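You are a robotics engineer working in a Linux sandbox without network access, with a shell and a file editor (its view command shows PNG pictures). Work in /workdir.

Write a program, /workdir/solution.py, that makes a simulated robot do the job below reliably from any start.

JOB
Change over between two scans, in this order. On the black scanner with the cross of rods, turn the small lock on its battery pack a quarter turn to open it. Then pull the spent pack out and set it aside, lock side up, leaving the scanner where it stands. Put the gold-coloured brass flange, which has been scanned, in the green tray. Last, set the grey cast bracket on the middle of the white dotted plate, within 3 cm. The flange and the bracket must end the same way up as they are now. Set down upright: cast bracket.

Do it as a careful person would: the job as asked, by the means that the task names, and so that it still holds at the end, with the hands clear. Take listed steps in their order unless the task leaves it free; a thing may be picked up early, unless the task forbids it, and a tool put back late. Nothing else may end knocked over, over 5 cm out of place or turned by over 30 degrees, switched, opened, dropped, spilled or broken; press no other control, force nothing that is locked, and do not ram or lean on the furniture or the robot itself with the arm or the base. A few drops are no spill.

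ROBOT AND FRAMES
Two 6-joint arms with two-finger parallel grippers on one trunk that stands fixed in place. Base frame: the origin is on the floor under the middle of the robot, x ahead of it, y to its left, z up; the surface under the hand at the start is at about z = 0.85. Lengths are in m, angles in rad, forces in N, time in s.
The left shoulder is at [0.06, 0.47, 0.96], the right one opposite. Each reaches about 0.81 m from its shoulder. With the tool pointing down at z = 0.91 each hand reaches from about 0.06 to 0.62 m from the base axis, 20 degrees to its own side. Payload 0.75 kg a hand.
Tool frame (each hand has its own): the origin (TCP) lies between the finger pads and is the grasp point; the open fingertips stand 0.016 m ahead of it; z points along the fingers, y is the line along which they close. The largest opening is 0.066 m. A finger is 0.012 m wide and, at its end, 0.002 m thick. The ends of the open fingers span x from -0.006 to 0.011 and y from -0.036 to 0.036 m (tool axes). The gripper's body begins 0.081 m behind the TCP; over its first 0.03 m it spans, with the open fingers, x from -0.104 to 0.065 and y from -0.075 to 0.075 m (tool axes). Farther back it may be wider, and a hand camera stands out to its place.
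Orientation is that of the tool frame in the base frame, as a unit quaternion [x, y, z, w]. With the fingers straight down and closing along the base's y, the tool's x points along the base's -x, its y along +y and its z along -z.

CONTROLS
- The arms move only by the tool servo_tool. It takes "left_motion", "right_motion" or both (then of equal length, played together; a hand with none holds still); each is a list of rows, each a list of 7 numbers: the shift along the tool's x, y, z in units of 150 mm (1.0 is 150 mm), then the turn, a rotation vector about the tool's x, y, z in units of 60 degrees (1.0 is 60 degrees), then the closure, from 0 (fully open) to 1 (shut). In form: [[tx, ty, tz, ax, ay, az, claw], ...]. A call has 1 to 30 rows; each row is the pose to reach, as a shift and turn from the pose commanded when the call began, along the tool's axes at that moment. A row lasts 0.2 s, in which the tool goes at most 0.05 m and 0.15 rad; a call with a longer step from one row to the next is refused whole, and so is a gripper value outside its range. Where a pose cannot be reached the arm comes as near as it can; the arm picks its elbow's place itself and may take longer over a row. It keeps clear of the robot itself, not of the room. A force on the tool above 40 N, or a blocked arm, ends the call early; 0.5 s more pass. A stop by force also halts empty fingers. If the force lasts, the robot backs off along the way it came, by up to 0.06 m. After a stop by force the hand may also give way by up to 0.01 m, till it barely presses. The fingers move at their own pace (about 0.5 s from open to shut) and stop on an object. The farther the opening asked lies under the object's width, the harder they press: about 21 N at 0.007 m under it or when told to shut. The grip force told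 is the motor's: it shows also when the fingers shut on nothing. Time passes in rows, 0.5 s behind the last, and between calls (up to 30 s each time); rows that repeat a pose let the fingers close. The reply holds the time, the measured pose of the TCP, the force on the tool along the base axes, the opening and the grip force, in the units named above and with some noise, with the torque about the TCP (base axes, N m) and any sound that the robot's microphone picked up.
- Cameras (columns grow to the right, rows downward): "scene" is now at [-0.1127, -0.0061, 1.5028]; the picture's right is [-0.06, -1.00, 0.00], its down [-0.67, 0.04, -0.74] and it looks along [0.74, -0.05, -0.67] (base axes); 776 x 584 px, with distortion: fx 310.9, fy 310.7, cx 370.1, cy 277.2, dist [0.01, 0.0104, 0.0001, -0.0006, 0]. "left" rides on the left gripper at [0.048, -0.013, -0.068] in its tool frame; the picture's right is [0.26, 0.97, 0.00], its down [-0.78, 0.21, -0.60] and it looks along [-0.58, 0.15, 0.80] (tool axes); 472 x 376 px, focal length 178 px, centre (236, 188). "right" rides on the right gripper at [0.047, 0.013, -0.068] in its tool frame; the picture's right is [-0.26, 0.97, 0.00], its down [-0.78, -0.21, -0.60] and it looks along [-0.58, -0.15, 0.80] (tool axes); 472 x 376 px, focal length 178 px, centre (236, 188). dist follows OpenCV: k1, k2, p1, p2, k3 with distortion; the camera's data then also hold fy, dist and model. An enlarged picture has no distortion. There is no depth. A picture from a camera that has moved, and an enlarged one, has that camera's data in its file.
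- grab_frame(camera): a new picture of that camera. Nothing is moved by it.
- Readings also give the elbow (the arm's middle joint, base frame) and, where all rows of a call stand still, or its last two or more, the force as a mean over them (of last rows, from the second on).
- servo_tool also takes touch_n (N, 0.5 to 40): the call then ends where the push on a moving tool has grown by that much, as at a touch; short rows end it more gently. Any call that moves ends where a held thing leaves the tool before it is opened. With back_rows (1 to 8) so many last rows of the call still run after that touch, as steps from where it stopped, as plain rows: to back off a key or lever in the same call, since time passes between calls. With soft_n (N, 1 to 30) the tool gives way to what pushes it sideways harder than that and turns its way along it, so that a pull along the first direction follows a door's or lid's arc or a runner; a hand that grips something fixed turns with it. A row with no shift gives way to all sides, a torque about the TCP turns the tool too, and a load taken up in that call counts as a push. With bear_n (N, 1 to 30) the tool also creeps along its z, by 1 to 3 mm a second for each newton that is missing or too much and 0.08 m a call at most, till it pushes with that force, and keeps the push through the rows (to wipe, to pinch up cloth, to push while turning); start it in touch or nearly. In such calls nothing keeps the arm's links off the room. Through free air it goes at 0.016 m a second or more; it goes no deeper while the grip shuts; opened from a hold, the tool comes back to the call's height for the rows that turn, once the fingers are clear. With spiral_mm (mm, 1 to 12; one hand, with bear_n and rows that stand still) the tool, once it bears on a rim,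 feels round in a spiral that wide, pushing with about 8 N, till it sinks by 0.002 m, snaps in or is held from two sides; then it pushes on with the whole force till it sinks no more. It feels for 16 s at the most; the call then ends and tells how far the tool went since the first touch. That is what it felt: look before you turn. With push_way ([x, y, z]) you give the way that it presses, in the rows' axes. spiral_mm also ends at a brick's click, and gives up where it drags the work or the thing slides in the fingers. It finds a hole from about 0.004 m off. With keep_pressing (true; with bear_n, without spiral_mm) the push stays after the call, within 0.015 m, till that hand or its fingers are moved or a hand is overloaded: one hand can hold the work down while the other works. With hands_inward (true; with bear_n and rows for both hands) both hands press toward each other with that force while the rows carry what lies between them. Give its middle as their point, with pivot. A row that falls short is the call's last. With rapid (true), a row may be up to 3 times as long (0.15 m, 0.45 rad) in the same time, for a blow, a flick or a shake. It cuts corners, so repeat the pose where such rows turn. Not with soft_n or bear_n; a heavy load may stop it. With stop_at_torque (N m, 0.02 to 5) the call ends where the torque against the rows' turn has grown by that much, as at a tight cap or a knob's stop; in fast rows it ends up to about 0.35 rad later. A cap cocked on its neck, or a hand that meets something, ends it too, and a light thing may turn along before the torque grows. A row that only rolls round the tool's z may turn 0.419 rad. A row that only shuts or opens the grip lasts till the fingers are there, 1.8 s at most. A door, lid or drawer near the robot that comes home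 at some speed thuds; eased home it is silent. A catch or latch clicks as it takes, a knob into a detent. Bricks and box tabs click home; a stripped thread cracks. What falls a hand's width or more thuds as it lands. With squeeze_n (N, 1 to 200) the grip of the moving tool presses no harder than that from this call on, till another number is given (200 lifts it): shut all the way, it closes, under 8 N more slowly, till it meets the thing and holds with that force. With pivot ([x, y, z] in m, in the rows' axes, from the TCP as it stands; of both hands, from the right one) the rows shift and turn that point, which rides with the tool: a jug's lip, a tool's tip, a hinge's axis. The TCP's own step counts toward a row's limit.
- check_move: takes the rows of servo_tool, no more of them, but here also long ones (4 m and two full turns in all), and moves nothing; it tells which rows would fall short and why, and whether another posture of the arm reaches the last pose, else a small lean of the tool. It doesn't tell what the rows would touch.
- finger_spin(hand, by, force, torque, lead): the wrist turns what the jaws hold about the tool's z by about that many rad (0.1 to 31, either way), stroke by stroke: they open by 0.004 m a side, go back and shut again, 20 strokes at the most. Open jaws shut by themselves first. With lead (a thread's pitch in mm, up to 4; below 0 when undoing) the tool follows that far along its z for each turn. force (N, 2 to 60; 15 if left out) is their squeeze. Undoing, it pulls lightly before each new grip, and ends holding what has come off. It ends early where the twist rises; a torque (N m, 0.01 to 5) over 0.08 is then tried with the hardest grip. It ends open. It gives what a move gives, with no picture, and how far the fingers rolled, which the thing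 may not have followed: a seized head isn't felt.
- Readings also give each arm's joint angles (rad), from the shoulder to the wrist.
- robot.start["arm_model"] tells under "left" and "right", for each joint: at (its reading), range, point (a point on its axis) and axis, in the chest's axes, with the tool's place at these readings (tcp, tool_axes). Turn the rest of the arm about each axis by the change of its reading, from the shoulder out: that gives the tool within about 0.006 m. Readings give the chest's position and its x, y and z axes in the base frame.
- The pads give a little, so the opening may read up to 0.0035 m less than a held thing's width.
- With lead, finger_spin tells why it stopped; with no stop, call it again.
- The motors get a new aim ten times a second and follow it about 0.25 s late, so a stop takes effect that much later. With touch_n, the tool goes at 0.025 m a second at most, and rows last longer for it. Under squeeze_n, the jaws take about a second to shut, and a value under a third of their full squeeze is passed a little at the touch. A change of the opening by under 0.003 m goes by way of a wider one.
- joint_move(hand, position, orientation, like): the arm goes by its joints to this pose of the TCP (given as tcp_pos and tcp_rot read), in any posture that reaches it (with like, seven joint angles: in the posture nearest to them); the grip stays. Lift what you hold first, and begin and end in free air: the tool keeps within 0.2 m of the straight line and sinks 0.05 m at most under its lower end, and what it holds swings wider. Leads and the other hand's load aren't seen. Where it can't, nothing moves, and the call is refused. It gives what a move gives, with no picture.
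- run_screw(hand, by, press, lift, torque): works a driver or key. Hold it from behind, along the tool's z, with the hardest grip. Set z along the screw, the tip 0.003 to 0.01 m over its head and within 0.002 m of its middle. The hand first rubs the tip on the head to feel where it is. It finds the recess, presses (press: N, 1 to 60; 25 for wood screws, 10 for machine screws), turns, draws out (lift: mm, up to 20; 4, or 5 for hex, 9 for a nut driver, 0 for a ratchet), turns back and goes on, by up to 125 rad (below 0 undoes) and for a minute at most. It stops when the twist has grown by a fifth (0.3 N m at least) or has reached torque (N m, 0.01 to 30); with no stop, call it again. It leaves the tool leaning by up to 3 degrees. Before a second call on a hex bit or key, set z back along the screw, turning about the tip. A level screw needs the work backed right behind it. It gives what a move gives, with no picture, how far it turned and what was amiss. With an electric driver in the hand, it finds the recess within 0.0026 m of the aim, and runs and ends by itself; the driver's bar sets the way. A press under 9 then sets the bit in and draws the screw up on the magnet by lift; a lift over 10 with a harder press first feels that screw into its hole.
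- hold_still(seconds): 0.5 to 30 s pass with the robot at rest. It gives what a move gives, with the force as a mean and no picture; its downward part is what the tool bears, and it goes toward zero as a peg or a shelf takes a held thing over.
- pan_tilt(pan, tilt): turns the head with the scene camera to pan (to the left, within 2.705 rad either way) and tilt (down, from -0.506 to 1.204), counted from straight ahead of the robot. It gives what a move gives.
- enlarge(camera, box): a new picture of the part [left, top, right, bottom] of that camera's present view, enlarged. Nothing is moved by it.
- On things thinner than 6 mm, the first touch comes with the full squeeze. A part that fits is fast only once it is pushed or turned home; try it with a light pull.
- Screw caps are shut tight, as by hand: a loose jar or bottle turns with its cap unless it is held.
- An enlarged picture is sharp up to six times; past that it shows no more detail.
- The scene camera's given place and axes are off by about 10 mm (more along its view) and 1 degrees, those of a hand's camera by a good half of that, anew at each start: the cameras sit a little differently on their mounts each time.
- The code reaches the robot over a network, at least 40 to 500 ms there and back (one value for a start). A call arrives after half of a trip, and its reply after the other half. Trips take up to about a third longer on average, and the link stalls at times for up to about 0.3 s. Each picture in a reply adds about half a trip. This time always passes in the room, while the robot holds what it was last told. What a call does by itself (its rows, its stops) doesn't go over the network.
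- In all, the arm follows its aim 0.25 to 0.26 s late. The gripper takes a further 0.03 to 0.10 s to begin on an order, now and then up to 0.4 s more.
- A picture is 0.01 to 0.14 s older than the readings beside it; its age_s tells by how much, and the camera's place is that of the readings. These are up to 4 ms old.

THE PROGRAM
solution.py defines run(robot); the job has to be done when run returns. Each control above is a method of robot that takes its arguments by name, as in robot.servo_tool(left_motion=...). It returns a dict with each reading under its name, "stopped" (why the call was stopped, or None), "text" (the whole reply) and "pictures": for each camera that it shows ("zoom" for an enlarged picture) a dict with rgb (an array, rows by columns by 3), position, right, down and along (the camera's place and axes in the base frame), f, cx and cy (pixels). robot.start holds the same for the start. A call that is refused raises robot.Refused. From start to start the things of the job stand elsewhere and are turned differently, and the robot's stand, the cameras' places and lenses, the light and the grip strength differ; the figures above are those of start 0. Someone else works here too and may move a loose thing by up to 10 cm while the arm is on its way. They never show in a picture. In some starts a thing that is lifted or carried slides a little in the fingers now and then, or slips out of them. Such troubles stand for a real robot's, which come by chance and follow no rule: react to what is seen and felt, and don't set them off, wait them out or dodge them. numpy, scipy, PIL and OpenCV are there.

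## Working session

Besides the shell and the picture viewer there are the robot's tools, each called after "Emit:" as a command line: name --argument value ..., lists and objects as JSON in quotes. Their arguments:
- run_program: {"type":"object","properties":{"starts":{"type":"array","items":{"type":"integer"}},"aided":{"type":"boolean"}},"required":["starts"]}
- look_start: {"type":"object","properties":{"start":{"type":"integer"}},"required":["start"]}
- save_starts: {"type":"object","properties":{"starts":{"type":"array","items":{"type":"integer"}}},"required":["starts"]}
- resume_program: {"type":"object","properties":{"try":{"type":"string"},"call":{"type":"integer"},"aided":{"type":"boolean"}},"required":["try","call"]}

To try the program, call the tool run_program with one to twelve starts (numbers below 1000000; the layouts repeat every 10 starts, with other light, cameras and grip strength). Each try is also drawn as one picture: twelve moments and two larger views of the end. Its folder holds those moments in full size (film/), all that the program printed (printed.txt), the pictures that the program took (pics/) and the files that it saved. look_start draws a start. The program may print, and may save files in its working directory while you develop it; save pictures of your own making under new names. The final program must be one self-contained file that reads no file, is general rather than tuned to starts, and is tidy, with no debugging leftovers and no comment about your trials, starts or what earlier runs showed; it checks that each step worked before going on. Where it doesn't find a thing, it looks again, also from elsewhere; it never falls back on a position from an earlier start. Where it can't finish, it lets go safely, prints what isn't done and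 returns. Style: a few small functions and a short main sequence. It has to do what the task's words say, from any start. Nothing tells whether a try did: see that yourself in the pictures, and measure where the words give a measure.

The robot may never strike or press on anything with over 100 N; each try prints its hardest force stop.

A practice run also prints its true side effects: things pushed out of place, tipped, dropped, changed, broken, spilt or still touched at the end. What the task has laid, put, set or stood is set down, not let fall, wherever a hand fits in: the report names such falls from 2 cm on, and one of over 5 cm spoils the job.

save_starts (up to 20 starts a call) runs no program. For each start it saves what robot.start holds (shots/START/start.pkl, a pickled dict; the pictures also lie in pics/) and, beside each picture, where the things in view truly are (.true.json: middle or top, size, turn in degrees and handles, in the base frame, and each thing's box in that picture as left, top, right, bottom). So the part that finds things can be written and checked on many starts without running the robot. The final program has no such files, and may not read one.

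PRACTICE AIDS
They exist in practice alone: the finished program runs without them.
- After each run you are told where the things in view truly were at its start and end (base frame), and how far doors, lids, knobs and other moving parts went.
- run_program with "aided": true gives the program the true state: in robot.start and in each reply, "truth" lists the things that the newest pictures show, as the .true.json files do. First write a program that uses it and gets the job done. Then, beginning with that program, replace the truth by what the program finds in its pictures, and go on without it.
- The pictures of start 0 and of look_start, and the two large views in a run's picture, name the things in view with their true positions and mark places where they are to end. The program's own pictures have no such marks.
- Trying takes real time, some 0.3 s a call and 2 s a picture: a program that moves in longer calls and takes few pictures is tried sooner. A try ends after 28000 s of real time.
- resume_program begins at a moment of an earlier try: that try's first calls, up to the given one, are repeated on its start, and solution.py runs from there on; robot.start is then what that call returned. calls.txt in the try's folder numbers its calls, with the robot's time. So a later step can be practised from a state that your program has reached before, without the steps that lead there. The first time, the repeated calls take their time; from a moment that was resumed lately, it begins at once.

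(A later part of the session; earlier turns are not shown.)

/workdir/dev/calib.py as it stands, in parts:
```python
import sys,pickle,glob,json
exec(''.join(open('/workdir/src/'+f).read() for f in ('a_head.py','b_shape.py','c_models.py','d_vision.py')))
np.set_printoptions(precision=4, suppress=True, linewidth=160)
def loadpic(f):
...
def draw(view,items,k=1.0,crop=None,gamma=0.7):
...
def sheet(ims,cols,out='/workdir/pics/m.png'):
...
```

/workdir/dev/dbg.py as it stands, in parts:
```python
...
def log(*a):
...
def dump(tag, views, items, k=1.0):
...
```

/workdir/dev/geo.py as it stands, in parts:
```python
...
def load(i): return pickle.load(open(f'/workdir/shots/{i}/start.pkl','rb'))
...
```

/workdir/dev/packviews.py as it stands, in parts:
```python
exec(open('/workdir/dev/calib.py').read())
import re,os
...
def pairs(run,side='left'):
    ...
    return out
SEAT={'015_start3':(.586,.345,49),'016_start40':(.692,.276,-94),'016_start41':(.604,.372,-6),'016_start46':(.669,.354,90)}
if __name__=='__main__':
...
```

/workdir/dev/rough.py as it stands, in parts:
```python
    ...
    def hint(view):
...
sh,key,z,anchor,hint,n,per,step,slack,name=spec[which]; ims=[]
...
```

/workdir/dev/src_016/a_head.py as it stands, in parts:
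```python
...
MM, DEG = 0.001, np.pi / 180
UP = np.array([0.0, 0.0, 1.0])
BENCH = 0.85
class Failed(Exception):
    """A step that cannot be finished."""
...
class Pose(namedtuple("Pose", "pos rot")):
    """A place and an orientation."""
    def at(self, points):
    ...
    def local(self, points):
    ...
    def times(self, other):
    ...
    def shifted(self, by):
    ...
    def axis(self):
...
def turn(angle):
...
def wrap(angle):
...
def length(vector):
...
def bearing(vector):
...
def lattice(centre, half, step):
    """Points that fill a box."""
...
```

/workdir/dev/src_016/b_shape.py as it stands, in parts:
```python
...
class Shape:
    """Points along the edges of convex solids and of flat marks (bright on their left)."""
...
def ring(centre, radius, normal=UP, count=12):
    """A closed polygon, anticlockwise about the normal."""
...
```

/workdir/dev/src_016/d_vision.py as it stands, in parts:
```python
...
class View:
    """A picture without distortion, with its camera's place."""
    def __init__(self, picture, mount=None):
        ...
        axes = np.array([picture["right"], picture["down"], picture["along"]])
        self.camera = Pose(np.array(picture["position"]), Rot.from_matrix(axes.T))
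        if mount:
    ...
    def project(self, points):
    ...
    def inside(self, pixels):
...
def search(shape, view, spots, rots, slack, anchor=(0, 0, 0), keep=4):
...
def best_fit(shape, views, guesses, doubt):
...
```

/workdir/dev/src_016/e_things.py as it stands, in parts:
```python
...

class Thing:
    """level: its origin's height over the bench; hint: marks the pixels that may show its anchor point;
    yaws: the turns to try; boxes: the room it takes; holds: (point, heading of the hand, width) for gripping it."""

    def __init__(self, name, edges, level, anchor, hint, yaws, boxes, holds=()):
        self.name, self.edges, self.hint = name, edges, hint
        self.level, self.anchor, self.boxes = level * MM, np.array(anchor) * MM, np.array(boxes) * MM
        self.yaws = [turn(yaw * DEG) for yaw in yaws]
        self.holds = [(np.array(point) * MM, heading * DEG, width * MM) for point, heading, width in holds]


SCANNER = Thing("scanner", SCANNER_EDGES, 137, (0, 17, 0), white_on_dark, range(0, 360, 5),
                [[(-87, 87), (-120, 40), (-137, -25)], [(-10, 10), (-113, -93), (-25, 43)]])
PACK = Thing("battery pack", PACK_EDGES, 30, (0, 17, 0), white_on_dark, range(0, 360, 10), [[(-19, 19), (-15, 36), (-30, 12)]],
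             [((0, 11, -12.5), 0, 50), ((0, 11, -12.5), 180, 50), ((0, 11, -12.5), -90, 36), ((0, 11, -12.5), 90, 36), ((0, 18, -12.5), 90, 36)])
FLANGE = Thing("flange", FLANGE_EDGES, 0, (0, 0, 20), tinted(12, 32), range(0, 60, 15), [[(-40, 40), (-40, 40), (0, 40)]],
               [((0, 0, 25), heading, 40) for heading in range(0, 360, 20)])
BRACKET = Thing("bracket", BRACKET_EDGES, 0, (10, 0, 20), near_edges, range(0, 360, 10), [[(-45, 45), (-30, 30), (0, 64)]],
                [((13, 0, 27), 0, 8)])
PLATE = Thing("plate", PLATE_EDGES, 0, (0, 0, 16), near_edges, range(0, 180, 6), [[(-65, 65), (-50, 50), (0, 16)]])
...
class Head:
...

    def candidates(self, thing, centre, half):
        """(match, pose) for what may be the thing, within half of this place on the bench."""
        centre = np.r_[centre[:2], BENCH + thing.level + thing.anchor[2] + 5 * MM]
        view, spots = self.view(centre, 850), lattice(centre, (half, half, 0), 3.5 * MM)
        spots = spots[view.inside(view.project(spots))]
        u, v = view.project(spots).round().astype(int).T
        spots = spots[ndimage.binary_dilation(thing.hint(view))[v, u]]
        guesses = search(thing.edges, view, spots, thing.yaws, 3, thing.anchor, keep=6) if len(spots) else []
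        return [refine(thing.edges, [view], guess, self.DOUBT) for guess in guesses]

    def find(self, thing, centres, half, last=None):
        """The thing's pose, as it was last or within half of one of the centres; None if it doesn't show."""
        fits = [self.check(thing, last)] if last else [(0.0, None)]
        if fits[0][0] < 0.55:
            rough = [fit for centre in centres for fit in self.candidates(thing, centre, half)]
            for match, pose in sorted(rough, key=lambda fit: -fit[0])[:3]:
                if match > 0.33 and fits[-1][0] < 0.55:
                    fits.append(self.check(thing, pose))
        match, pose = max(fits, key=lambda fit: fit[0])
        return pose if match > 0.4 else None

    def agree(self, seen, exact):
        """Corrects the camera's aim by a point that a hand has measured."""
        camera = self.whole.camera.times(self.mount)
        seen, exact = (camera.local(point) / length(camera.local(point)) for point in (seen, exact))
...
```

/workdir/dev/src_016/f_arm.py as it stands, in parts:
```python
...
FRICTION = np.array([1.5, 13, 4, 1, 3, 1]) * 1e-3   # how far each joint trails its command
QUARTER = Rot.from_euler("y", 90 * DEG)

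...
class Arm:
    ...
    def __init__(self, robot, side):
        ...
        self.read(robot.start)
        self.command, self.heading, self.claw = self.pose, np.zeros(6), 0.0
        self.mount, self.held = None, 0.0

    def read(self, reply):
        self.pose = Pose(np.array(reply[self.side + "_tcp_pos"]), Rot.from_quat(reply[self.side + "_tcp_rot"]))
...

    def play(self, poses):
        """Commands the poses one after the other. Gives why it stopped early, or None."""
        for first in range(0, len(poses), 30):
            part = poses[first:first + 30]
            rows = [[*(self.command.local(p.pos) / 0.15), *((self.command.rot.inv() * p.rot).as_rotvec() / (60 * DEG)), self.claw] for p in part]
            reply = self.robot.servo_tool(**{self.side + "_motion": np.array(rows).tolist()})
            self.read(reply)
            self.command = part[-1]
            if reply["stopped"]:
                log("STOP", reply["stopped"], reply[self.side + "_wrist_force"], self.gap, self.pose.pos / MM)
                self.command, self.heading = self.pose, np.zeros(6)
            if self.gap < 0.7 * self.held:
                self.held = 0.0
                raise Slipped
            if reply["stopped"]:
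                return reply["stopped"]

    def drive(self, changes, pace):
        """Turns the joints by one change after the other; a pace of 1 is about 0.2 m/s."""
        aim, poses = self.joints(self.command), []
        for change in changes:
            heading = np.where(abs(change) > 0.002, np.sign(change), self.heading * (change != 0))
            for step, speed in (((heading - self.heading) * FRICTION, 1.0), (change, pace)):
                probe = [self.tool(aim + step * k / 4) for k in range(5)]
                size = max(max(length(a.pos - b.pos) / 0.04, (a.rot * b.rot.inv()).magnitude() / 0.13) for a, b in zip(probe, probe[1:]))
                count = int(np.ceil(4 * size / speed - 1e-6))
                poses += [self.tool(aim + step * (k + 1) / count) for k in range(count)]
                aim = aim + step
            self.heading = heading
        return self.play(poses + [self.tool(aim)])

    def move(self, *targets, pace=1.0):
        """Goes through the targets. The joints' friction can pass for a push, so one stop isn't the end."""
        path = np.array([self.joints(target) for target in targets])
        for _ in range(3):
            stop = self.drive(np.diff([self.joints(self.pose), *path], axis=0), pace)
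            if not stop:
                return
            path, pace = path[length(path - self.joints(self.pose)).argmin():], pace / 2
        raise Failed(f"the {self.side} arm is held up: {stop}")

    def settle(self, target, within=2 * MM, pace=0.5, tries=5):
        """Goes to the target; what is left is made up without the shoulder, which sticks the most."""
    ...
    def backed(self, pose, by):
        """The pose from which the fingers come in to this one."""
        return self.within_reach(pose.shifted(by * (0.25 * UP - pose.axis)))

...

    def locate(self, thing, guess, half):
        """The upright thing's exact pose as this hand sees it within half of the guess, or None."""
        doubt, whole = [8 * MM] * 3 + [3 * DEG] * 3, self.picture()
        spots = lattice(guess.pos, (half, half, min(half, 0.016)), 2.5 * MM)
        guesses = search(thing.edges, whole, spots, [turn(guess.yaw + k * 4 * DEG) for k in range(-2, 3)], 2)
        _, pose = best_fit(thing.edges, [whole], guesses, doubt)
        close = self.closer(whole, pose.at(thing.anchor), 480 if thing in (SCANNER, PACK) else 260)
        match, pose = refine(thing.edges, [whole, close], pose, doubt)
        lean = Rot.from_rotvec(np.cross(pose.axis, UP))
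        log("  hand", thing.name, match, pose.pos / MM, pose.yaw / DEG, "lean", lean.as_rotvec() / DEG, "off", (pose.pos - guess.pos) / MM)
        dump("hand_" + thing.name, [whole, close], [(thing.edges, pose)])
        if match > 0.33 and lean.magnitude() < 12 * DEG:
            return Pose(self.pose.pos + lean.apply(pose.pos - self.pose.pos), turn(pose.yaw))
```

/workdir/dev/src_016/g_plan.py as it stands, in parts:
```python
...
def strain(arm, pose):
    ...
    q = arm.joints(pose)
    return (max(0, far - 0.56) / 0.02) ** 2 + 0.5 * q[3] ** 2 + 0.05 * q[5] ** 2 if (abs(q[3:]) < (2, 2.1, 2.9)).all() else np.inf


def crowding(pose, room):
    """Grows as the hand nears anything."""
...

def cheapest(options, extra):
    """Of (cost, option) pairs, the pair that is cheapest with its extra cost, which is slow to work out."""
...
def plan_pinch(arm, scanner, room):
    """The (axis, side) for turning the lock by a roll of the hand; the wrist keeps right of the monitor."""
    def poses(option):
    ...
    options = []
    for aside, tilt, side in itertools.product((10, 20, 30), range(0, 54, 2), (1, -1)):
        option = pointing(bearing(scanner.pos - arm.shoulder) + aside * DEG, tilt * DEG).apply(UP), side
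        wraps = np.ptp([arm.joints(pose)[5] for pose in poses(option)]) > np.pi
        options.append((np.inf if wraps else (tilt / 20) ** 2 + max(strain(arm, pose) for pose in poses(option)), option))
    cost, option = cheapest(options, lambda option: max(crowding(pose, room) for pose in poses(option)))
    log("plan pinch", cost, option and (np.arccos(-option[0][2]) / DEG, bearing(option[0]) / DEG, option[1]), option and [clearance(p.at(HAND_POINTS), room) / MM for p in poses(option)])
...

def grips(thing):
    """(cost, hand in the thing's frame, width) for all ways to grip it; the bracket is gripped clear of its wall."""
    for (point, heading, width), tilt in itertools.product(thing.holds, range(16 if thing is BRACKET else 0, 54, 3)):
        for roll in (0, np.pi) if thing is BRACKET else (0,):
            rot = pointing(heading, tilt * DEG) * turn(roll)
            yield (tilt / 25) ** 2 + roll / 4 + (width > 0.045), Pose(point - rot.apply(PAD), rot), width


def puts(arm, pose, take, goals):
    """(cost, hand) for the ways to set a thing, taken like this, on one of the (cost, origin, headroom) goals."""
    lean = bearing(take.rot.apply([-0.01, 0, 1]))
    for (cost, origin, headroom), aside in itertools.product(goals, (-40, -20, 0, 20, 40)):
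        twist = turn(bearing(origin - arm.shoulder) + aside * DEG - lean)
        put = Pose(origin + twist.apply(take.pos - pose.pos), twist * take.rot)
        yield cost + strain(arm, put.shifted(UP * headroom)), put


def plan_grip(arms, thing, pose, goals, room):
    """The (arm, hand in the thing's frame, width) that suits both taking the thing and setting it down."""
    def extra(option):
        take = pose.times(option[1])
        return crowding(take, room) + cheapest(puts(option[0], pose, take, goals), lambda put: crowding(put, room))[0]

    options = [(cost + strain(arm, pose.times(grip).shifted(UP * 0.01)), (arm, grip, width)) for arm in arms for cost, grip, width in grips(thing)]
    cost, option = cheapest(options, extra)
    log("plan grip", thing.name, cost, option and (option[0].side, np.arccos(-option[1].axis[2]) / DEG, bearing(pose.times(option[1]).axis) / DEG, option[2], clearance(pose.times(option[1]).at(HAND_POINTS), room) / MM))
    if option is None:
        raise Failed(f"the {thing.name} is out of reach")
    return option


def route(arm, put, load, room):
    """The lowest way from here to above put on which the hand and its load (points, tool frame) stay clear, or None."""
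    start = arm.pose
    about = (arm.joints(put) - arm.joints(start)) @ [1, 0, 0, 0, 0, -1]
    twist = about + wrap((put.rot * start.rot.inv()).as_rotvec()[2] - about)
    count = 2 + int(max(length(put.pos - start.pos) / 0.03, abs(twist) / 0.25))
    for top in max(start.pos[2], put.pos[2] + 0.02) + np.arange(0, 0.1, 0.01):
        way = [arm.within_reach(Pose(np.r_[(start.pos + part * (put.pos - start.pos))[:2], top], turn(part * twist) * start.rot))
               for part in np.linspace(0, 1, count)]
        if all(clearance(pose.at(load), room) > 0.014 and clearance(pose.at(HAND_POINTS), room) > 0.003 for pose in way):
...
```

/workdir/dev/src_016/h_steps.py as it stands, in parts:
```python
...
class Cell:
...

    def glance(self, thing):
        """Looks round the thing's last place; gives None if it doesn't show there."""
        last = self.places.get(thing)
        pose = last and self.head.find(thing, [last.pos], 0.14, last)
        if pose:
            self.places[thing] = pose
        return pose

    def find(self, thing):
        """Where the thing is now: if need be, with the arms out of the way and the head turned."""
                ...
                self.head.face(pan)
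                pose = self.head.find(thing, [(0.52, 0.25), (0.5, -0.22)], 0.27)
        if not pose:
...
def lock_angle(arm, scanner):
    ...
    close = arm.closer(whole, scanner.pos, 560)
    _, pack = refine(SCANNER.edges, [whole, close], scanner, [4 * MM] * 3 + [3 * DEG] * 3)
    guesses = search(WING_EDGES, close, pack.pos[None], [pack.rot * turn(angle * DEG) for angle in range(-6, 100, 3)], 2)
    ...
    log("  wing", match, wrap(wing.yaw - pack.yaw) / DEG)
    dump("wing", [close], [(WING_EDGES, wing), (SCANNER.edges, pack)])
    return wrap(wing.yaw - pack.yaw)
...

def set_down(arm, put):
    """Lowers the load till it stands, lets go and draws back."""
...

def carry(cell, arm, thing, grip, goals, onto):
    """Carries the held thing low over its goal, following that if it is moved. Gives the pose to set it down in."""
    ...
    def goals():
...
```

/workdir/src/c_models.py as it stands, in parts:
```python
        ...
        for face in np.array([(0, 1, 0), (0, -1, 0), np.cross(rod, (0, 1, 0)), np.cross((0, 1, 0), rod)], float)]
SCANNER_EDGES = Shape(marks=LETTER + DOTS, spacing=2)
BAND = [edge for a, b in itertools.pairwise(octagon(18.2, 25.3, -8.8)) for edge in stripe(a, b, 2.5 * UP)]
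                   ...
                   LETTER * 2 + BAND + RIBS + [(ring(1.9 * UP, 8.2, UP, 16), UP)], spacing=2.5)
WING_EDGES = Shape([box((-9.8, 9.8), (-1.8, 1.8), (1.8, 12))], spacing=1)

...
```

```bash
cd /workdir; cat > dev/packeval.py <<'EOF'
exec(open('/workdir/dev/packviews.py').read().split("if __name__")[0])
import time
PP={(r,n):Pose(p,Rot.from_quat(q)) for r,n,p,q in pickle.load(open('dev/packposes2.pkl','rb'))}
doubt=[8*MM]*3+[3*DEG]*3
marks=BAND + RIBS + [(ring(1.9 * UP, 8.2, UP, 16), UP)]
cap=[np.vstack([octagon(15.1, 22.1, 0), octagon(18.1, 25.2, -6.3)])]
SH={'full':PACK_EDGES,'cap':Shape(cap,LETTER*2+marks,2.5),'cap+dots':Shape(cap,LETTER*2+marks+DOTS,2.5)}
def polish(S,views,pose,anchor):
    fit=refine(S,views,pose,doubt,(9,7,5,4,3,2,2))
    for _ in range(2):
        p=fit[1]; a=p.at(anchor); ray=a-views[0].camera.pos
        gs=[]
        for v in np.vstack([np.eye(3)[:2],-np.eye(3)[:2]]):
            r=Rot.from_rotvec(5*DEG*v)*p.rot; gs.append(Pose(a-r.apply(anchor),r))
        gs+=[p.shifted(k*ray) for k in (-.05,.05)]
        new=best_fit(S,views,gs,doubt)
        if new[0]<fit[0]+0.003: break
        fit=new
    return fit
data=[(run,n,w,c) for run in SEAT for n,w,c in pairs('runs/'+run) if (run,n) in PP]
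name=sys.argv[1]; S=SH[name]; rng=np.random.default_rng(0); E=[]; t=time.time()
for run,n,w,c in data:
    T=PP[run,n]
    for k in range(3):
        g=Pose(T.pos+rng.uniform(-1,1,3)*[.025,.025,.014],turn(T.yaw+rng.uniform(-7,7)*DEG))
        gs=search(S,w,lattice(g.pos,(.055,.055,.02),2.5*MM),[turn(g.yaw+k*4*DEG) for k in range(-2,3)],2,keep=6)
        row=[]
        m,p=best_fit(S,[w,c],gs,doubt); row+=[m,length(p.pos-T.pos)/MM,(p.rot*T.rot.inv()).magnitude()/DEG]
        m,p=polish(S,[w,c],p,np.array([0,.017,0])); row+=[m,length(p.pos-T.pos)/MM,(p.rot*T.rot.inv()).magnitude()/DEG]
        E.append(row)
        if row[4]>1.6 or row[5]>2.5: print(name,run,n,np.round(row,2))
E=np.array(E); print(name,(time.time()-t)/len(E),'\n',np.percentile(E,[0,50,90,100],axis=0).round(2))
EOF
export OMP_NUM_THREADS=1 OPENBLAS_NUM_THREADS=1; (python3 dev/packeval.py full > /tmp/a.txt; python3 dev/packeval.py cap+dots > /tmp/c.txt) & python3 dev/packeval.py cap > /tmp/b.txt; wait; cat /tmp/[abc].txt
```

```text
full 015_start3 32 [0.6  4.61 7.13 0.6  4.59 7.31]
full 015_start3 32 [0.6  4.49 7.09 0.6  4.59 7.31]
full 015_start3 32 [ 0.5  23.18  1.42  0.57  9.34  7.77]
full 1.3899919390678406 
 [[ 0.42  0.01  0.16  0.52  0.01  0.17]
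 [ 0.63  0.6   0.93  0.65  0.44  0.86]
 [ 0.66  3.04  5.05  0.66  1.34  1.96]
 [ 0.66 23.18  7.13  0.66  9.34  7.77]]
cap 016_start40 93 [ 0.59 91.35  7.8   0.6  91.35  8.53]
cap 016_start41 54 [0.64 0.99 1.52 0.67 1.97 3.68]
cap 016_start41 54 [0.64 0.97 1.24 0.67 1.97 3.69]
cap 016_start41 54 [0.64 1.02 1.29 0.67 1.97 3.69]
cap 016_start41 56 [0.67 0.47 2.63 0.67 0.5  3.31]
cap 016_start41 56 [0.67 0.48 2.85 0.67 0.52 3.36]
cap 016_start41 56 [0.64 0.31 0.42 0.67 0.52 3.29]
cap 1.2489454320498876 
 [[ 0.52  0.03  0.1   0.53  0.03  0.1 ]
 [ 0.68  0.43  0.78  0.68  0.35  0.67]
 [ 0.71  1.14  2.79  0.71  0.63  2.13]
 [ 0.72 91.35  7.8   0.72 91.35  8.53]]
cap+dots 016_start41 54 [0.63 0.87 1.47 0.66 1.53 2.82]
cap+dots 016_start41 54 [0.64 1.02 1.71 0.65 1.57 3.03]
cap+dots 016_start41 54 [0.64 0.97 1.26 0.66 1.54 2.85]
cap+dots 016_start41 56 [0.65 0.07 1.92 0.66 0.06 2.6 ]
cap+dots 1.3225390627270652 
 [[0.53 0.07 0.1  0.53 0.06 0.11]
 [0.66 0.39 0.3  0.66 0.37 0.26]
 [0.69 0.81 0.55 0.69 0.81 0.63]
 [0.69 1.02 1.92 0.69 1.57 3.03]]
```

```bash
cd /workdir; cat > dev/packhead.py <<'EOF'
exec(open('/workdir/dev/calib.py').read()); exec(open('/workdir/src/e_things.py').read())
marks=BAND + RIBS + [(ring(1.9 * UP, 8.2, UP, 16), UP)]
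cap=[np.vstack([octagon(15.1, 22.1, 0), octagon(18.1, 25.2, -6.3)])]
SH={'full':PACK_EDGES,'cap':Shape(cap,LETTER*2+marks,2.5),'cap4':Shape(cap,LETTER*4+marks,2.5)}
ims=[]
for run,first,T in (('015_start3',140,(.46,.372,.88,96)),('016_start41',100,(.609,.376,.985,-8)),('016_start46',95,(.561,.306,.889,71))):
    seen=set()
    for f in sorted(glob.glob('runs/%s/pics/*_zoom.png'%run)):
        n=int(f.split('/')[-1][:3]); j=json.load(open(f.replace('png','json')))
        if n<first or j['position'][2]<1.4 or round(j['f'],-2) in seen: continue
        v=View(loadpic(f)); T0=np.array(T[:3]); px=v.project(T0)
        if not (v.inside(px-30) and v.inside(px+30)): continue
        seen.add(round(j['f'],-2))
        for name,S in SH.items():
            spots=lattice(T0+[0.03,-0.04,0.005],(.2,.2,0),3.5*MM); spots=spots[v.inside(v.project(spots))]
            u,w=v.project(spots).round().astype(int).T; spots=spots[ndimage.binary_dilation(white_on_dark(v))[w,u]]
            gs=search(S,v,spots,PACK.yaws,3,PACK.anchor,keep=6)
            fits=sorted([refine(S,[v],g,Head.DOUBT) for g in gs],key=lambda f:-f[0])
            print(run,n,round(v.f),name,' | '.join('%.2f %dmm %d°'%(m,length(p.pos-T0)/MM,wrap(p.yaw-T[3]*DEG)/DEG) for m,p in fits))
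            if name=='cap': ims.append(draw(v,[(S,fits[0][1])],2,(px,80)))
sheet(ims,5)
EOF
python3 dev/packhead.py
```

```text
015_start3 141 851 full 0.63 13mm 0° | 0.63 14mm 0° | 0.52 15mm 179° | 0.32 171mm -172° | 0.32 194mm 7° | 0.29 155mm 113°
015_start3 141 851 cap 0.62 11mm 0° | 0.49 19mm -179° | 0.34 170mm -174° | 0.34 195mm 1° | 0.31 185mm -21° | 0.30 147mm 158°
015_start3 141 851 cap4 0.63 11mm 0° | 0.43 19mm -179° | 0.40 166mm 177° | 0.35 190mm 1° | 0.32 185mm -22° | 0.30 156mm 164°
015_start3 142 1098 full 0.66 13mm 0° | 0.32 174mm -166° | 0.32 156mm 126° | 0.29 187mm 1° | 0.29 177mm -52° | 0.27 157mm 76°
015_start3 142 1098 cap 0.67 11mm 0° | 0.32 156mm 124° | 0.32 172mm -36° | 0.32 143mm 139° | 0.31 167mm -54° | 0.31 161mm -19°
015_start3 142 1098 cap4 0.69 11mm 0° | 0.34 156mm 125° | 0.32 172mm -36° | 0.32 137mm 137° | 0.31 161mm -19° | 0.30 148mm 138°
016_start41 100 1696 full 0.46 4mm -13° | 0.36 20mm 164° | 0.31 19mm -171° | 0.30 16mm -26° | 0.29 13mm 4° | 0.29 11mm 152°
016_start41 100 1696 cap 0.51 14mm -13° | 0.40 17mm 165° | 0.33 13mm 158° | 0.31 33mm 2° | 0.31 32mm -178° | 0.26 16mm 117°
016_start41 100 1696 cap4 0.55 18mm -12° | 0.36 17mm 165° | 0.31 48mm -88° | 0.29 31mm -178° | 0.28 39mm 2° | 0.25 23mm 157°
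016_start41 101 852 full 0.48 8mm -12° | 0.45 15mm 165° | 0.43 12mm -28° | 0.43 4mm 0° | 0.40 18mm -173° | 0.37 14mm 149°
016_start41 101 852 cap 0.52 13mm -13° | 0.47 14mm 165° | 0.44 37mm 3° | 0.39 21mm 117° | 0.36 13mm 113° | 0.33 34mm 22°
016_start41 101 852 cap4 0.53 13mm -13° | 0.49 13mm -20° | 0.44 15mm 165° | 0.43 44mm -39° | 0.41 35mm 5° | 0.41 12mm 0°
016_start41 115 849 full 0.49 11mm -12° | 0.48 11mm -19° | 0.43 16mm 164° | 0.39 20mm 178° | 0.34 4mm 7° | 0.34 10mm 147°
016_start41 115 849 cap 0.53 16mm -12° | 0.42 9mm 160° | 0.42 13mm 167° | 0.40 8mm -25° | 0.38 42mm 3° | 0.35 6mm 4°
016_start41 115 849 cap4 0.54 19mm -12° | 0.42 9mm -26° | 0.41 11mm 1° | 0.36 17mm -33° | 0.33 209mm -75° | 0.29 37mm 13°
016_start46 106 1098 full 0.68 11mm -1° | 0.57 21mm 177° | 0.56 21mm 179° | 0.46 11mm 9° | 0.44 2mm -15° | 0.34 27mm -97°
016_start46 106 1098 cap 0.69 6mm -1° | 0.67 6mm 0° | 0.57 24mm 177° | 0.56 25mm 179° | 0.46 5mm -11° | 0.34 32mm -97°
016_start46 106 1098 cap4 0.70 6mm -1° | 0.68 6mm 0° | 0.54 8mm -7° | 0.51 24mm 177° | 0.38 33mm -85° | 0.33 31mm -97°
```

View /workdir/pics/m.png

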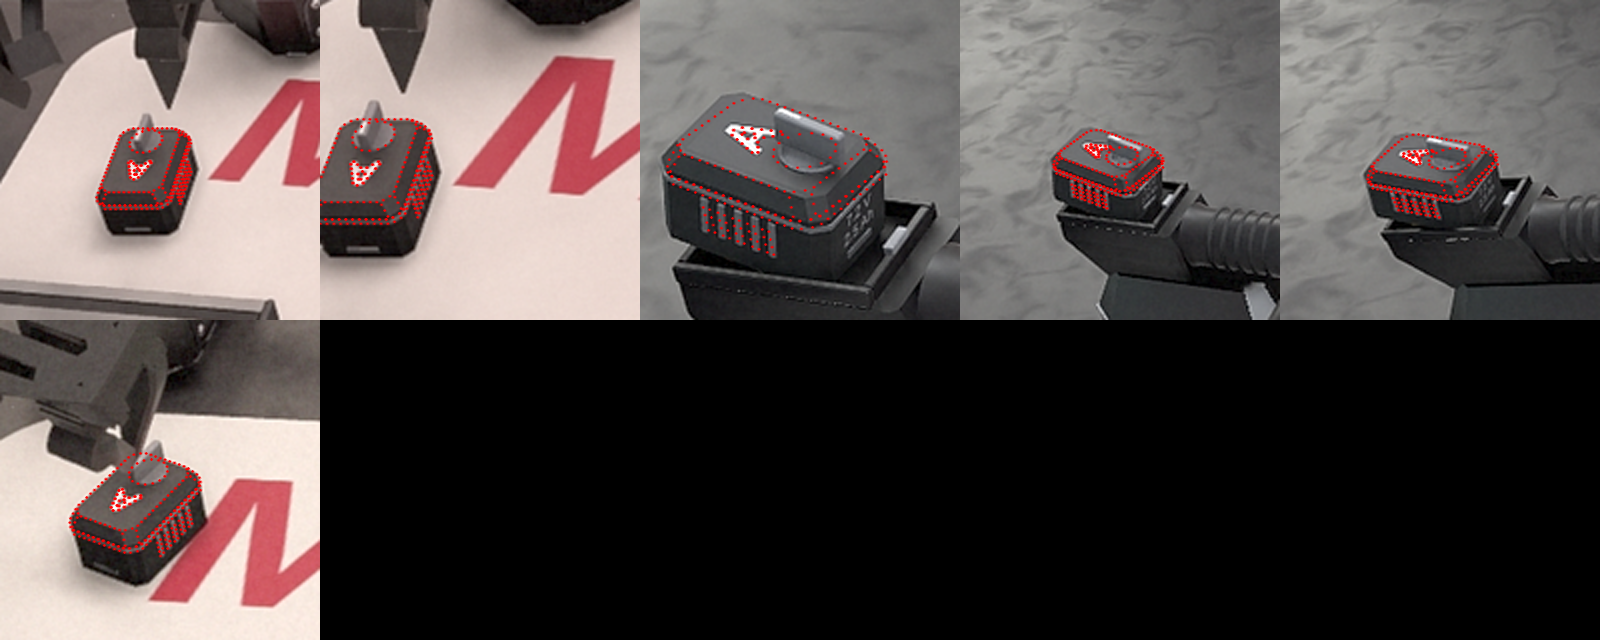

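```bash
cd /workdir; cat > dev/ed.py <<'EOF'
def sub(f,a,b):
    f='/workdir/src/'+f; s=open(f).read(); assert s.count(a)==1,(f,a,s.count(a)); open(f,'w').write(s.replace(a,b))
def between(f,a,b,new):
    f='/workdir/src/'+f; s=open(f).read(); i=s.index(a); j=s.index(b,i) if b else len(s); open(f,'w').write(s[:i]+new+s[j:])
EOF
python3 - <<'EOF'
exec(open('/workdir/dev/ed.py').read())
f='c_models.py'
between(f,'SCANNER_EDGES =','WING_EDGES','''RIM = octagon(18.2, 25.3, -8.8)
BAND = [edge for a, b in zip(RIM, RIM[1:]) for edge in stripe(a, b, 2.5 * UP)]
RIBS = [edge for side in (1, -1) for y in range(1, 22, 5)
        for edge in stripe(*(np.array([18 * side, y - 1.1 * side, z]) for z in (-12, -22)), [0, 2.2 * side, 0])]
CAP = [np.vstack([octagon(15.1, 22.1, 0), octagon(18.1, 25.2, -6.3)])]
PACK_MARKS = LETTER * 3 + BAND + RIBS + [(ring(1.9 * UP, 8.2, UP, 16), UP)]
PACK_EDGES = Shape(CAP, PACK_MARKS, spacing=2.5)
SCANNER_EDGES = Shape(marks=LETTER + DOTS, spacing=2)
SCANNER_DETAIL = Shape(CAP, PACK_MARKS + DOTS, spacing=2.5)
''')
f='e_things.py'
between(f,'class Thing','FLANGE = Thing','''class Thing:
    """level: its origin's height over the bench; hint: marks the pixels that may show its anchor point;
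    yaws: the turns to try; boxes: the room it takes; holds: (cost, point, heading of the hand, width) for gripping it;
    detail: its edges from close by."""

    def __init__(self, name, edges, level, anchor, hint, yaws, boxes, holds=(), detail=None):
        self.name, self.edges, self.hint, self.detail = name, edges, hint, detail or edges
        self.level, self.anchor, self.boxes = level * MM, np.array(anchor) * MM, np.array(boxes) * MM
        self.yaws = [turn(yaw * DEG) for yaw in yaws]
        self.holds = [(cost, np.array(point) * MM, heading * DEG, width * MM) for cost, point, heading, width in holds]


SCANNER = Thing("scanner", SCANNER_EDGES, 137, (0, 17, 0), white_on_dark, range(0, 360, 5),
                [[(-87, 87), (-120, 40), (-137, -25)], [(-10, 10), (-113, -93), (-25, 43)]], detail=SCANNER_DETAIL)
PACK = Thing("battery pack", PACK_EDGES, 30, (0, 17, 0), white_on_dark, range(0, 360, 10), [[(-19, 19), (-15, 36), (-30, 12)]],
             [(1, (0, 11, -14), 0, 50), (1, (0, 11, -14), 180, 50), (0, (0, 11, -14), -90, 36)]
             + [(cost, (0, y, -14), 90, 36) for cost, y in ((0, 11), (0.5, 18), (2, 24))])
''')
sub(f,'[((0, 0, 25), heading, 40) for','[(0, (0, 0, 25), heading, 40) for')
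sub(f,'[((13, 0, 27), 0, 8)]','[(0, (13, 0, 27), 0, 8)]')
between(f,'    def candidates','    def agree','''    def candidates(self, thing, centre, half):
        """(match, pose) for what may be the thing, level with the centre and within half of it."""
        centre = centre + UP * thing.anchor[2]
        view, spots = self.view(centre, 850), lattice(centre, (half, half, 0), 3.5 * MM)
        spots = spots[view.inside(view.project(spots))]
        u, v = view.project(spots).round().astype(int).T
        spots = spots[ndimage.binary_dilation(thing.hint(view))[v, u]]
        guesses = search(thing.edges, view, spots, thing.yaws, 3, thing.anchor, keep=6) if len(spots) else []
        return [refine(thing.edges, [view], guess, self.DOUBT) for guess in guesses]

    def find(self, thing, centres, half, last=None):
        """The thing's pose, or None if it doesn't show. Less of it need show where it was last."""
        match, pose = self.check(thing, last) if last else (0.0, None)
        if match > 0.55:
            return pose
        fits = [(match + 0.1 * bool(last and length((pose.pos - last.pos)[:2]) < 0.015), pose)]
        rough = [fit for centre in centres for fit in self.candidates(thing, centre, half)]
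        for match, pose in sorted(rough, key=lambda fit: -fit[0])[:3]:
            if match > 0.33 and max(fit[0] for fit in fits) < 0.6:
                fits.append(self.check(thing, pose))
        match, pose = max(fits, key=lambda fit: fit[0])
        return pose if match > 0.46 else None

''')

f='f_arm.py'
sub(f,'QUARTER = Rot','STRETCHED = 0.95                                    # the elbow\'s bend below which friction reads as a great force\nQUARTER = Rot')
between(f,'        self.command, self.heading, self.claw =','    def read','''        self.command, self.claw, self.held = self.pose, 0.0, 0.0
        self.lead, self.heading = np.zeros(6), np.zeros(6)
        self.mount, self.lean = None, turn(0)

''')
between(f,'    def play','    def settle','''    def play(self, poses):
        """Commands the poses one after the other. Gives why it stopped early, or None."""
        for first in range(0, len(poses), 30):
            part = poses[first:first + 30]
            rows = [[*(self.command.local(p.pos) / 0.15), *((self.command.rot.inv() * p.rot).as_rotvec() / (60 * DEG)), self.claw] for p in part]
            reply = self.robot.servo_tool(**{self.side + "_motion": np.array(rows).tolist()})
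            self.read(reply)
            self.command = self.pose if reply["stopped"] else part[-1]
            if reply["stopped"]: log("STOP", reply["stopped"][:90], reply[self.side + "_wrist_force"], self.gap / MM, self.pose.pos / MM, self.joints(self.pose)[2])
            if self.gap < 0.7 * self.held:
                self.held = 0.0
                raise Slipped
            if reply["stopped"]:
                return reply["stopped"]

    def drive(self, changes, pace):
        """Turns the joints by one change after the other; a pace of 1 is about 0.2 m/s."""
        aim, heading, poses = self.joints(self.command), self.heading, []
        steps = [(self.joints(self.pose) + self.lead - aim, 1.0)]
        for change in changes:
            moving, before = abs(change) > 0.002, heading
            heading = np.where(moving, np.sign(change), heading * (change != 0))
            if aim[2] + sum(step[2] for step, _ in steps) < STRETCHED + 0.1 and moving[1] != moving[2]:
                heading[1:3] = np.where(moving[1:3], 1, 0.4) * heading[1:3][moving[1:3]]
            steps += [((heading - before) * FRICTION, 1.0), (change, pace)]
        for step, speed in steps:
            probe = [self.tool(aim + step * k / 4) for k in range(5)]
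            size = max(max(length(a.pos - b.pos) / 0.04, (a.rot * b.rot.inv()).magnitude() / 0.13) for a, b in zip(probe, probe[1:]))
            count = int(np.ceil(4 * size / speed - 0.01))
            poses += [self.tool(aim + step * (k + 1) / count) for k in range(count)]
            aim = aim + step
        stop = self.play(poses + [self.tool(aim)])
        if not stop:
            self.lead, self.heading = wrap(aim - self.joints(self.pose)), heading
        return stop

    def stairs(self, start, end):
        """Joint angles on the way to the end. Near full stretch the shoulder and the elbow take turns where they
        turn against each other, the one that lifts first: together their friction would pass for a push."""
        way, points = [], np.linspace(start, end, 2 + int(abs(end - start)[1] / 0.035))
        if np.prod((end - start)[1:3]) < 0 and abs(end - start)[1:3].min() > 0.002:
            for a, b in zip(points, points[1:]):
                if min(a[2], b[2]) < STRETCHED:
                    corner, rot = self.tool(np.r_[(a[0] + b[0]) / 2, np.minimum(a, b)[1:]]), self.tool((a + b) / 2).rot
                    way += [a, self.joints(Pose(corner.at(-HAND * UP) + rot.apply(HAND * UP), rot)), b]
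        return [q for q, before in zip(way + [end], [start] + way) if (q != before).any()]

    def move(self, *targets, pace=1.0):
        """Goes through the targets. Friction can pass for a push, so one stop isn't the end."""
        path = np.array([self.joints(target) for target in targets])
        for _ in range(3):
            way = [self.joints(self.pose)]
            for end in path:
                way += self.stairs(way[-1], end)
            stop = self.drive(np.diff(way, axis=0), pace)
            if not stop:
                return
            path, pace = path[length(path - self.joints(self.pose)).argmin():], pace / 2
        raise Failed(f"the {self.side} arm is held up")

''')
sub(f,'''        return self.within_reach(pose.shifted(by * (0.25 * UP - pose.axis)))''','''        return self.within_reach(pose.shifted(by * UP - by ** 2 / 0.08 * pose.axis * [1, 1, 0]))''')
sub(f,'"""The pose from which the fingers come in to this one."""','"""A pose this much higher on the fingers\' way in, which ends steeply."""')
between(f,'    def locate',None,'''    def locate(self, thing, guess, half):
        """The thing's exact pose as this hand sees it within half of the guess, or None.
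        A slight lean is the hand's own, which is not quite as it is read; a greater one is the thing's."""
        whole, hand = self.picture(), self.pose.pos
        guess = Pose(hand + self.lean.inv().apply(guess.pos - hand), self.lean.inv() * guess.rot)
        close = self.closer(whole, guess.at(thing.anchor), (420 if thing in (SCANNER, PACK) else 260) if half < 0.03 else 300)
        spots = lattice(guess.pos, (half, half, min(half, 0.02)), 2.5 * MM)
        spots = spots[close.inside(close.project(spots + guess.rot.apply(thing.anchor)))]
        guesses = search(thing.detail, whole, spots, [turn(k * 4 * DEG) * guess.rot for k in range(-2, 3)], 2, keep=6) if len(spots) else []
        match, pose = best_fit(thing.detail, [whole, close], guesses, [8 * MM] * 3 + [3 * DEG] * 3)
        if pose: log("  hand", thing.name, match, pose.pos / MM, pose.yaw / DEG, "lean", np.cross(pose.axis, UP) / DEG, "off", (pose.pos - guess.pos) / MM)
        dump("hand_" + thing.name, [whole, close], [(thing.detail, pose)])
        if match > 0.45:
            if length(np.cross(self.lean.apply(pose.axis), UP)) < 8 * DEG:
                self.lean = Rot.from_rotvec(np.cross(pose.axis, UP))
            return Pose(hand + self.lean.apply(pose.pos - hand), self.lean * pose.rot)
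''')

f='g_plan.py'
sub(f,'(max(0, far - 0.56) / 0.02) ** 2','(max(0, far - 0.55) / 0.025) ** 2')
between(f,'def crowding','def cheapest','''def crowding(arm, pose, room):
    """Grows as the hand nears anything at this pose or just before it."""
    points = np.vstack([arm.backed(pose, by).at(HAND_POINTS) for by in (0, 0.03)])
    return (max(0, 0.025 - clearance(points, room)) / 0.008) ** 2


''')
sub(f,'itertools.product((10, 20, 30), range(0, 54, 2), (1, -1))','itertools.product(range(-20, 40, 10), range(0, 54, 2), (1, -1))')
sub(f,'np.inf if wraps else (tilt / 20) ** 2 + max(','np.inf if wraps else (tilt / 20) ** 2 + max(0, 1 - aside / 10) + max(')
sub(f,'the wrist keeps right of the monitor.','the wrist rather keeps right, away from the monitor.')
sub(f,'max(crowding(pose, room) for pose in poses(option)))','max(crowding(arm, pose, room) for pose in poses(option)))')
between(f,'def grips',None,'''def grips(thing):
    """(cost, hand in the thing's frame, width) for all ways to grip it; the bracket is gripped clear of its wall."""
    for (cost, point, heading, width), tilt in itertools.product(thing.holds, range(18 if thing is BRACKET else 0, 54, 3)):
        for roll in (0, np.pi) if thing is BRACKET else (0,):
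            rot = pointing(heading, tilt * DEG) * turn(roll)
            yield cost + (tilt / 25) ** 2 + roll / 4, Pose(point - rot.apply(PAD), rot), width


def puts(arm, grip, goals):
    """(cost, hand) for the ways to set a thing, gripped like this, upright on one of the (cost, origin, headroom) goals."""
    heading = bearing(grip.rot.apply([-0.01, 0, 1]))
    for (cost, origin, headroom), aside in itertools.product(goals, (-40, -20, 0, 20, 40)):
        put = Pose(origin, turn(bearing(origin - arm.shoulder) + aside * DEG - heading)).times(grip)
        yield cost + strain(arm, put.shifted(UP * headroom)), put


def plan_grip(arms, thing, pose, goals, room):
    """The (arm, hand in the thing's frame, width) that suits both taking the thing and setting it down."""
    def extra(option):
        arm, grip, _ = option
        return crowding(arm, pose.times(grip), room) + cheapest(puts(arm, grip, goals), lambda put: crowding(arm, put, room))[0]

    options = [(cost + strain(arm, pose.times(grip).shifted(UP * 0.01)), (arm, grip, width)) for arm in arms for cost, grip, width in grips(thing)]
    cost, option = cheapest(options, extra)
    log("plan grip", thing.name, cost, option and (option[0].side, np.arccos(-option[1].axis[2]) / DEG, bearing(pose.times(option[1]).axis) / DEG, option[2] / MM, clearance(pose.times(option[1]).at(HAND_POINTS), room) / MM, length(option[0].wrist(pose.times(option[1]))) / MM))
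    if option is None:
        raise Failed(f"the {thing.name} is out of reach")
    return option


def route(arm, put, load, room):
    """The lowest way from here to above put on which the hand and its load (points, tool frame) stay clear, or None."""
    start = arm.pose
    about = (arm.joints(put) - arm.joints(start)) @ [1, 0, 0, 0, 0, -1]
    twist = about + wrap((put.rot * start.rot.inv()).as_rotvec()[2] - about)
    tip = (turn(-twist) * put.rot * start.rot.inv()).as_rotvec()
    parts = np.linspace(0, 1, 2 + int(max(length(put.pos - start.pos) / 0.03, abs(twist) / 0.25)))
    for top in max(start.pos[2], put.pos[2] + 0.02) + np.arange(0, 0.1, 0.01):
        way = [arm.within_reach(Pose(np.r_[(start.pos + part * (put.pos - start.pos))[:2], top],
                                     turn(part * twist) * Rot.from_rotvec(part * tip) * start.rot)) for part in parts]
        if all(clearance(pose.at(load), room) > 0.014 and clearance(pose.at(HAND_POINTS), room) > 0.003 for pose in way):
            smooth = abs(np.diff([arm.joints(pose) for pose in way], axis=0)).max() < 1
            return way if smooth and length((way[-1].pos - put.pos)[:2]) < 0.008 else None
''')

f='h_steps.py'
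between(f,'    def glance','    def find','''    def glance(self, thing):
        """Looks round the thing's last place and on the bench under it; gives None if it doesn't show there."""
        last, level = self.places.get(thing), BENCH + thing.level + 5 * MM
        pose = last and self.head.find(thing, [np.r_[last.pos[:2], level]] + [last.pos] * (abs(last.pos[2] - level) > 0.04), 0.14, last)
        if pose:
            self.places[thing] = pose
        return pose

''')
sub(f,'[(0.52, 0.25), (0.5, -0.22)], 0.27)','np.array([(0.52, 0.25, BENCH), (0.5, -0.22, BENCH)]) + UP * (thing.level + 5 * MM), 0.27)')
sub(f,'refine(SCANNER.edges, [whole, close], scanner,','refine(SCANNER.detail, [whole, close], Pose(arm.pose.pos + arm.lean.inv().apply(scanner.pos - arm.pose.pos), arm.lean.inv() * scanner.rot),')
sub(f,'[(WING_EDGES, wing), (SCANNER.edges, pack)]','[(WING_EDGES, wing), (SCANNER.detail, pack)]')
between(f,'def set_down','def carry','''def set_down(arm):
    """Lowers the load till it stands, lets go and draws back."""
    start = arm.pose
    for _ in range(16):
        target = Pose(np.r_[start.pos[:2], arm.pose.pos[2] - 0.016], start.rot)
        arm.move(target, pace=0.12)
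        log("  lowered", (arm.pose.pos - start.pos) / MM, (arm.pose.pos[2] - target.pos[2]) / MM, arm.last[arm.side + "_wrist_force"])
        if arm.pose.pos[2] > target.pos[2] + 0.008:
            break
    arm.move(arm.pose.shifted(UP * (arm.pose.pos[2] - target.pos[2] - 0.005)), pace=0.3) if False else arm.play([arm.command.shifted(UP * (arm.pose.pos[2] - target.pos[2] - 0.003))])
    arm.open()
    arm.move(arm.backed(arm.pose, 0.03), arm.backed(arm.pose, 0.06), pace=0.5)


''')
EOF
sed -n '/^def set_down/,/^def carry/p' src/h_steps.py
```

```text
def set_down(arm):
    """Lowers the load till it stands, lets go and draws back."""
    start = arm.pose
    for _ in range(16):
        target = Pose(np.r_[start.pos[:2], arm.pose.pos[2] - 0.016], start.rot)
        arm.move(target, pace=0.12)
        log("  lowered", (arm.pose.pos - start.pos) / MM, (arm.pose.pos[2] - target.pos[2]) / MM, arm.last[arm.side + "_wrist_force"])
        if arm.pose.pos[2] > target.pos[2] + 0.008:
            break
    arm.move(arm.pose.shifted(UP * (arm.pose.pos[2] - target.pos[2] - 0.005)), pace=0.3) if False else arm.play([arm.command.shifted(UP * (arm.pose.pos[2] - target.pos[2] - 0.003))])
    arm.open()
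    arm.move(arm.backed(arm.pose, 0.03), arm.backed(arm.pose, 0.06), pace=0.5)


def carry(cell, arm, thing, grip, goals, onto):
```

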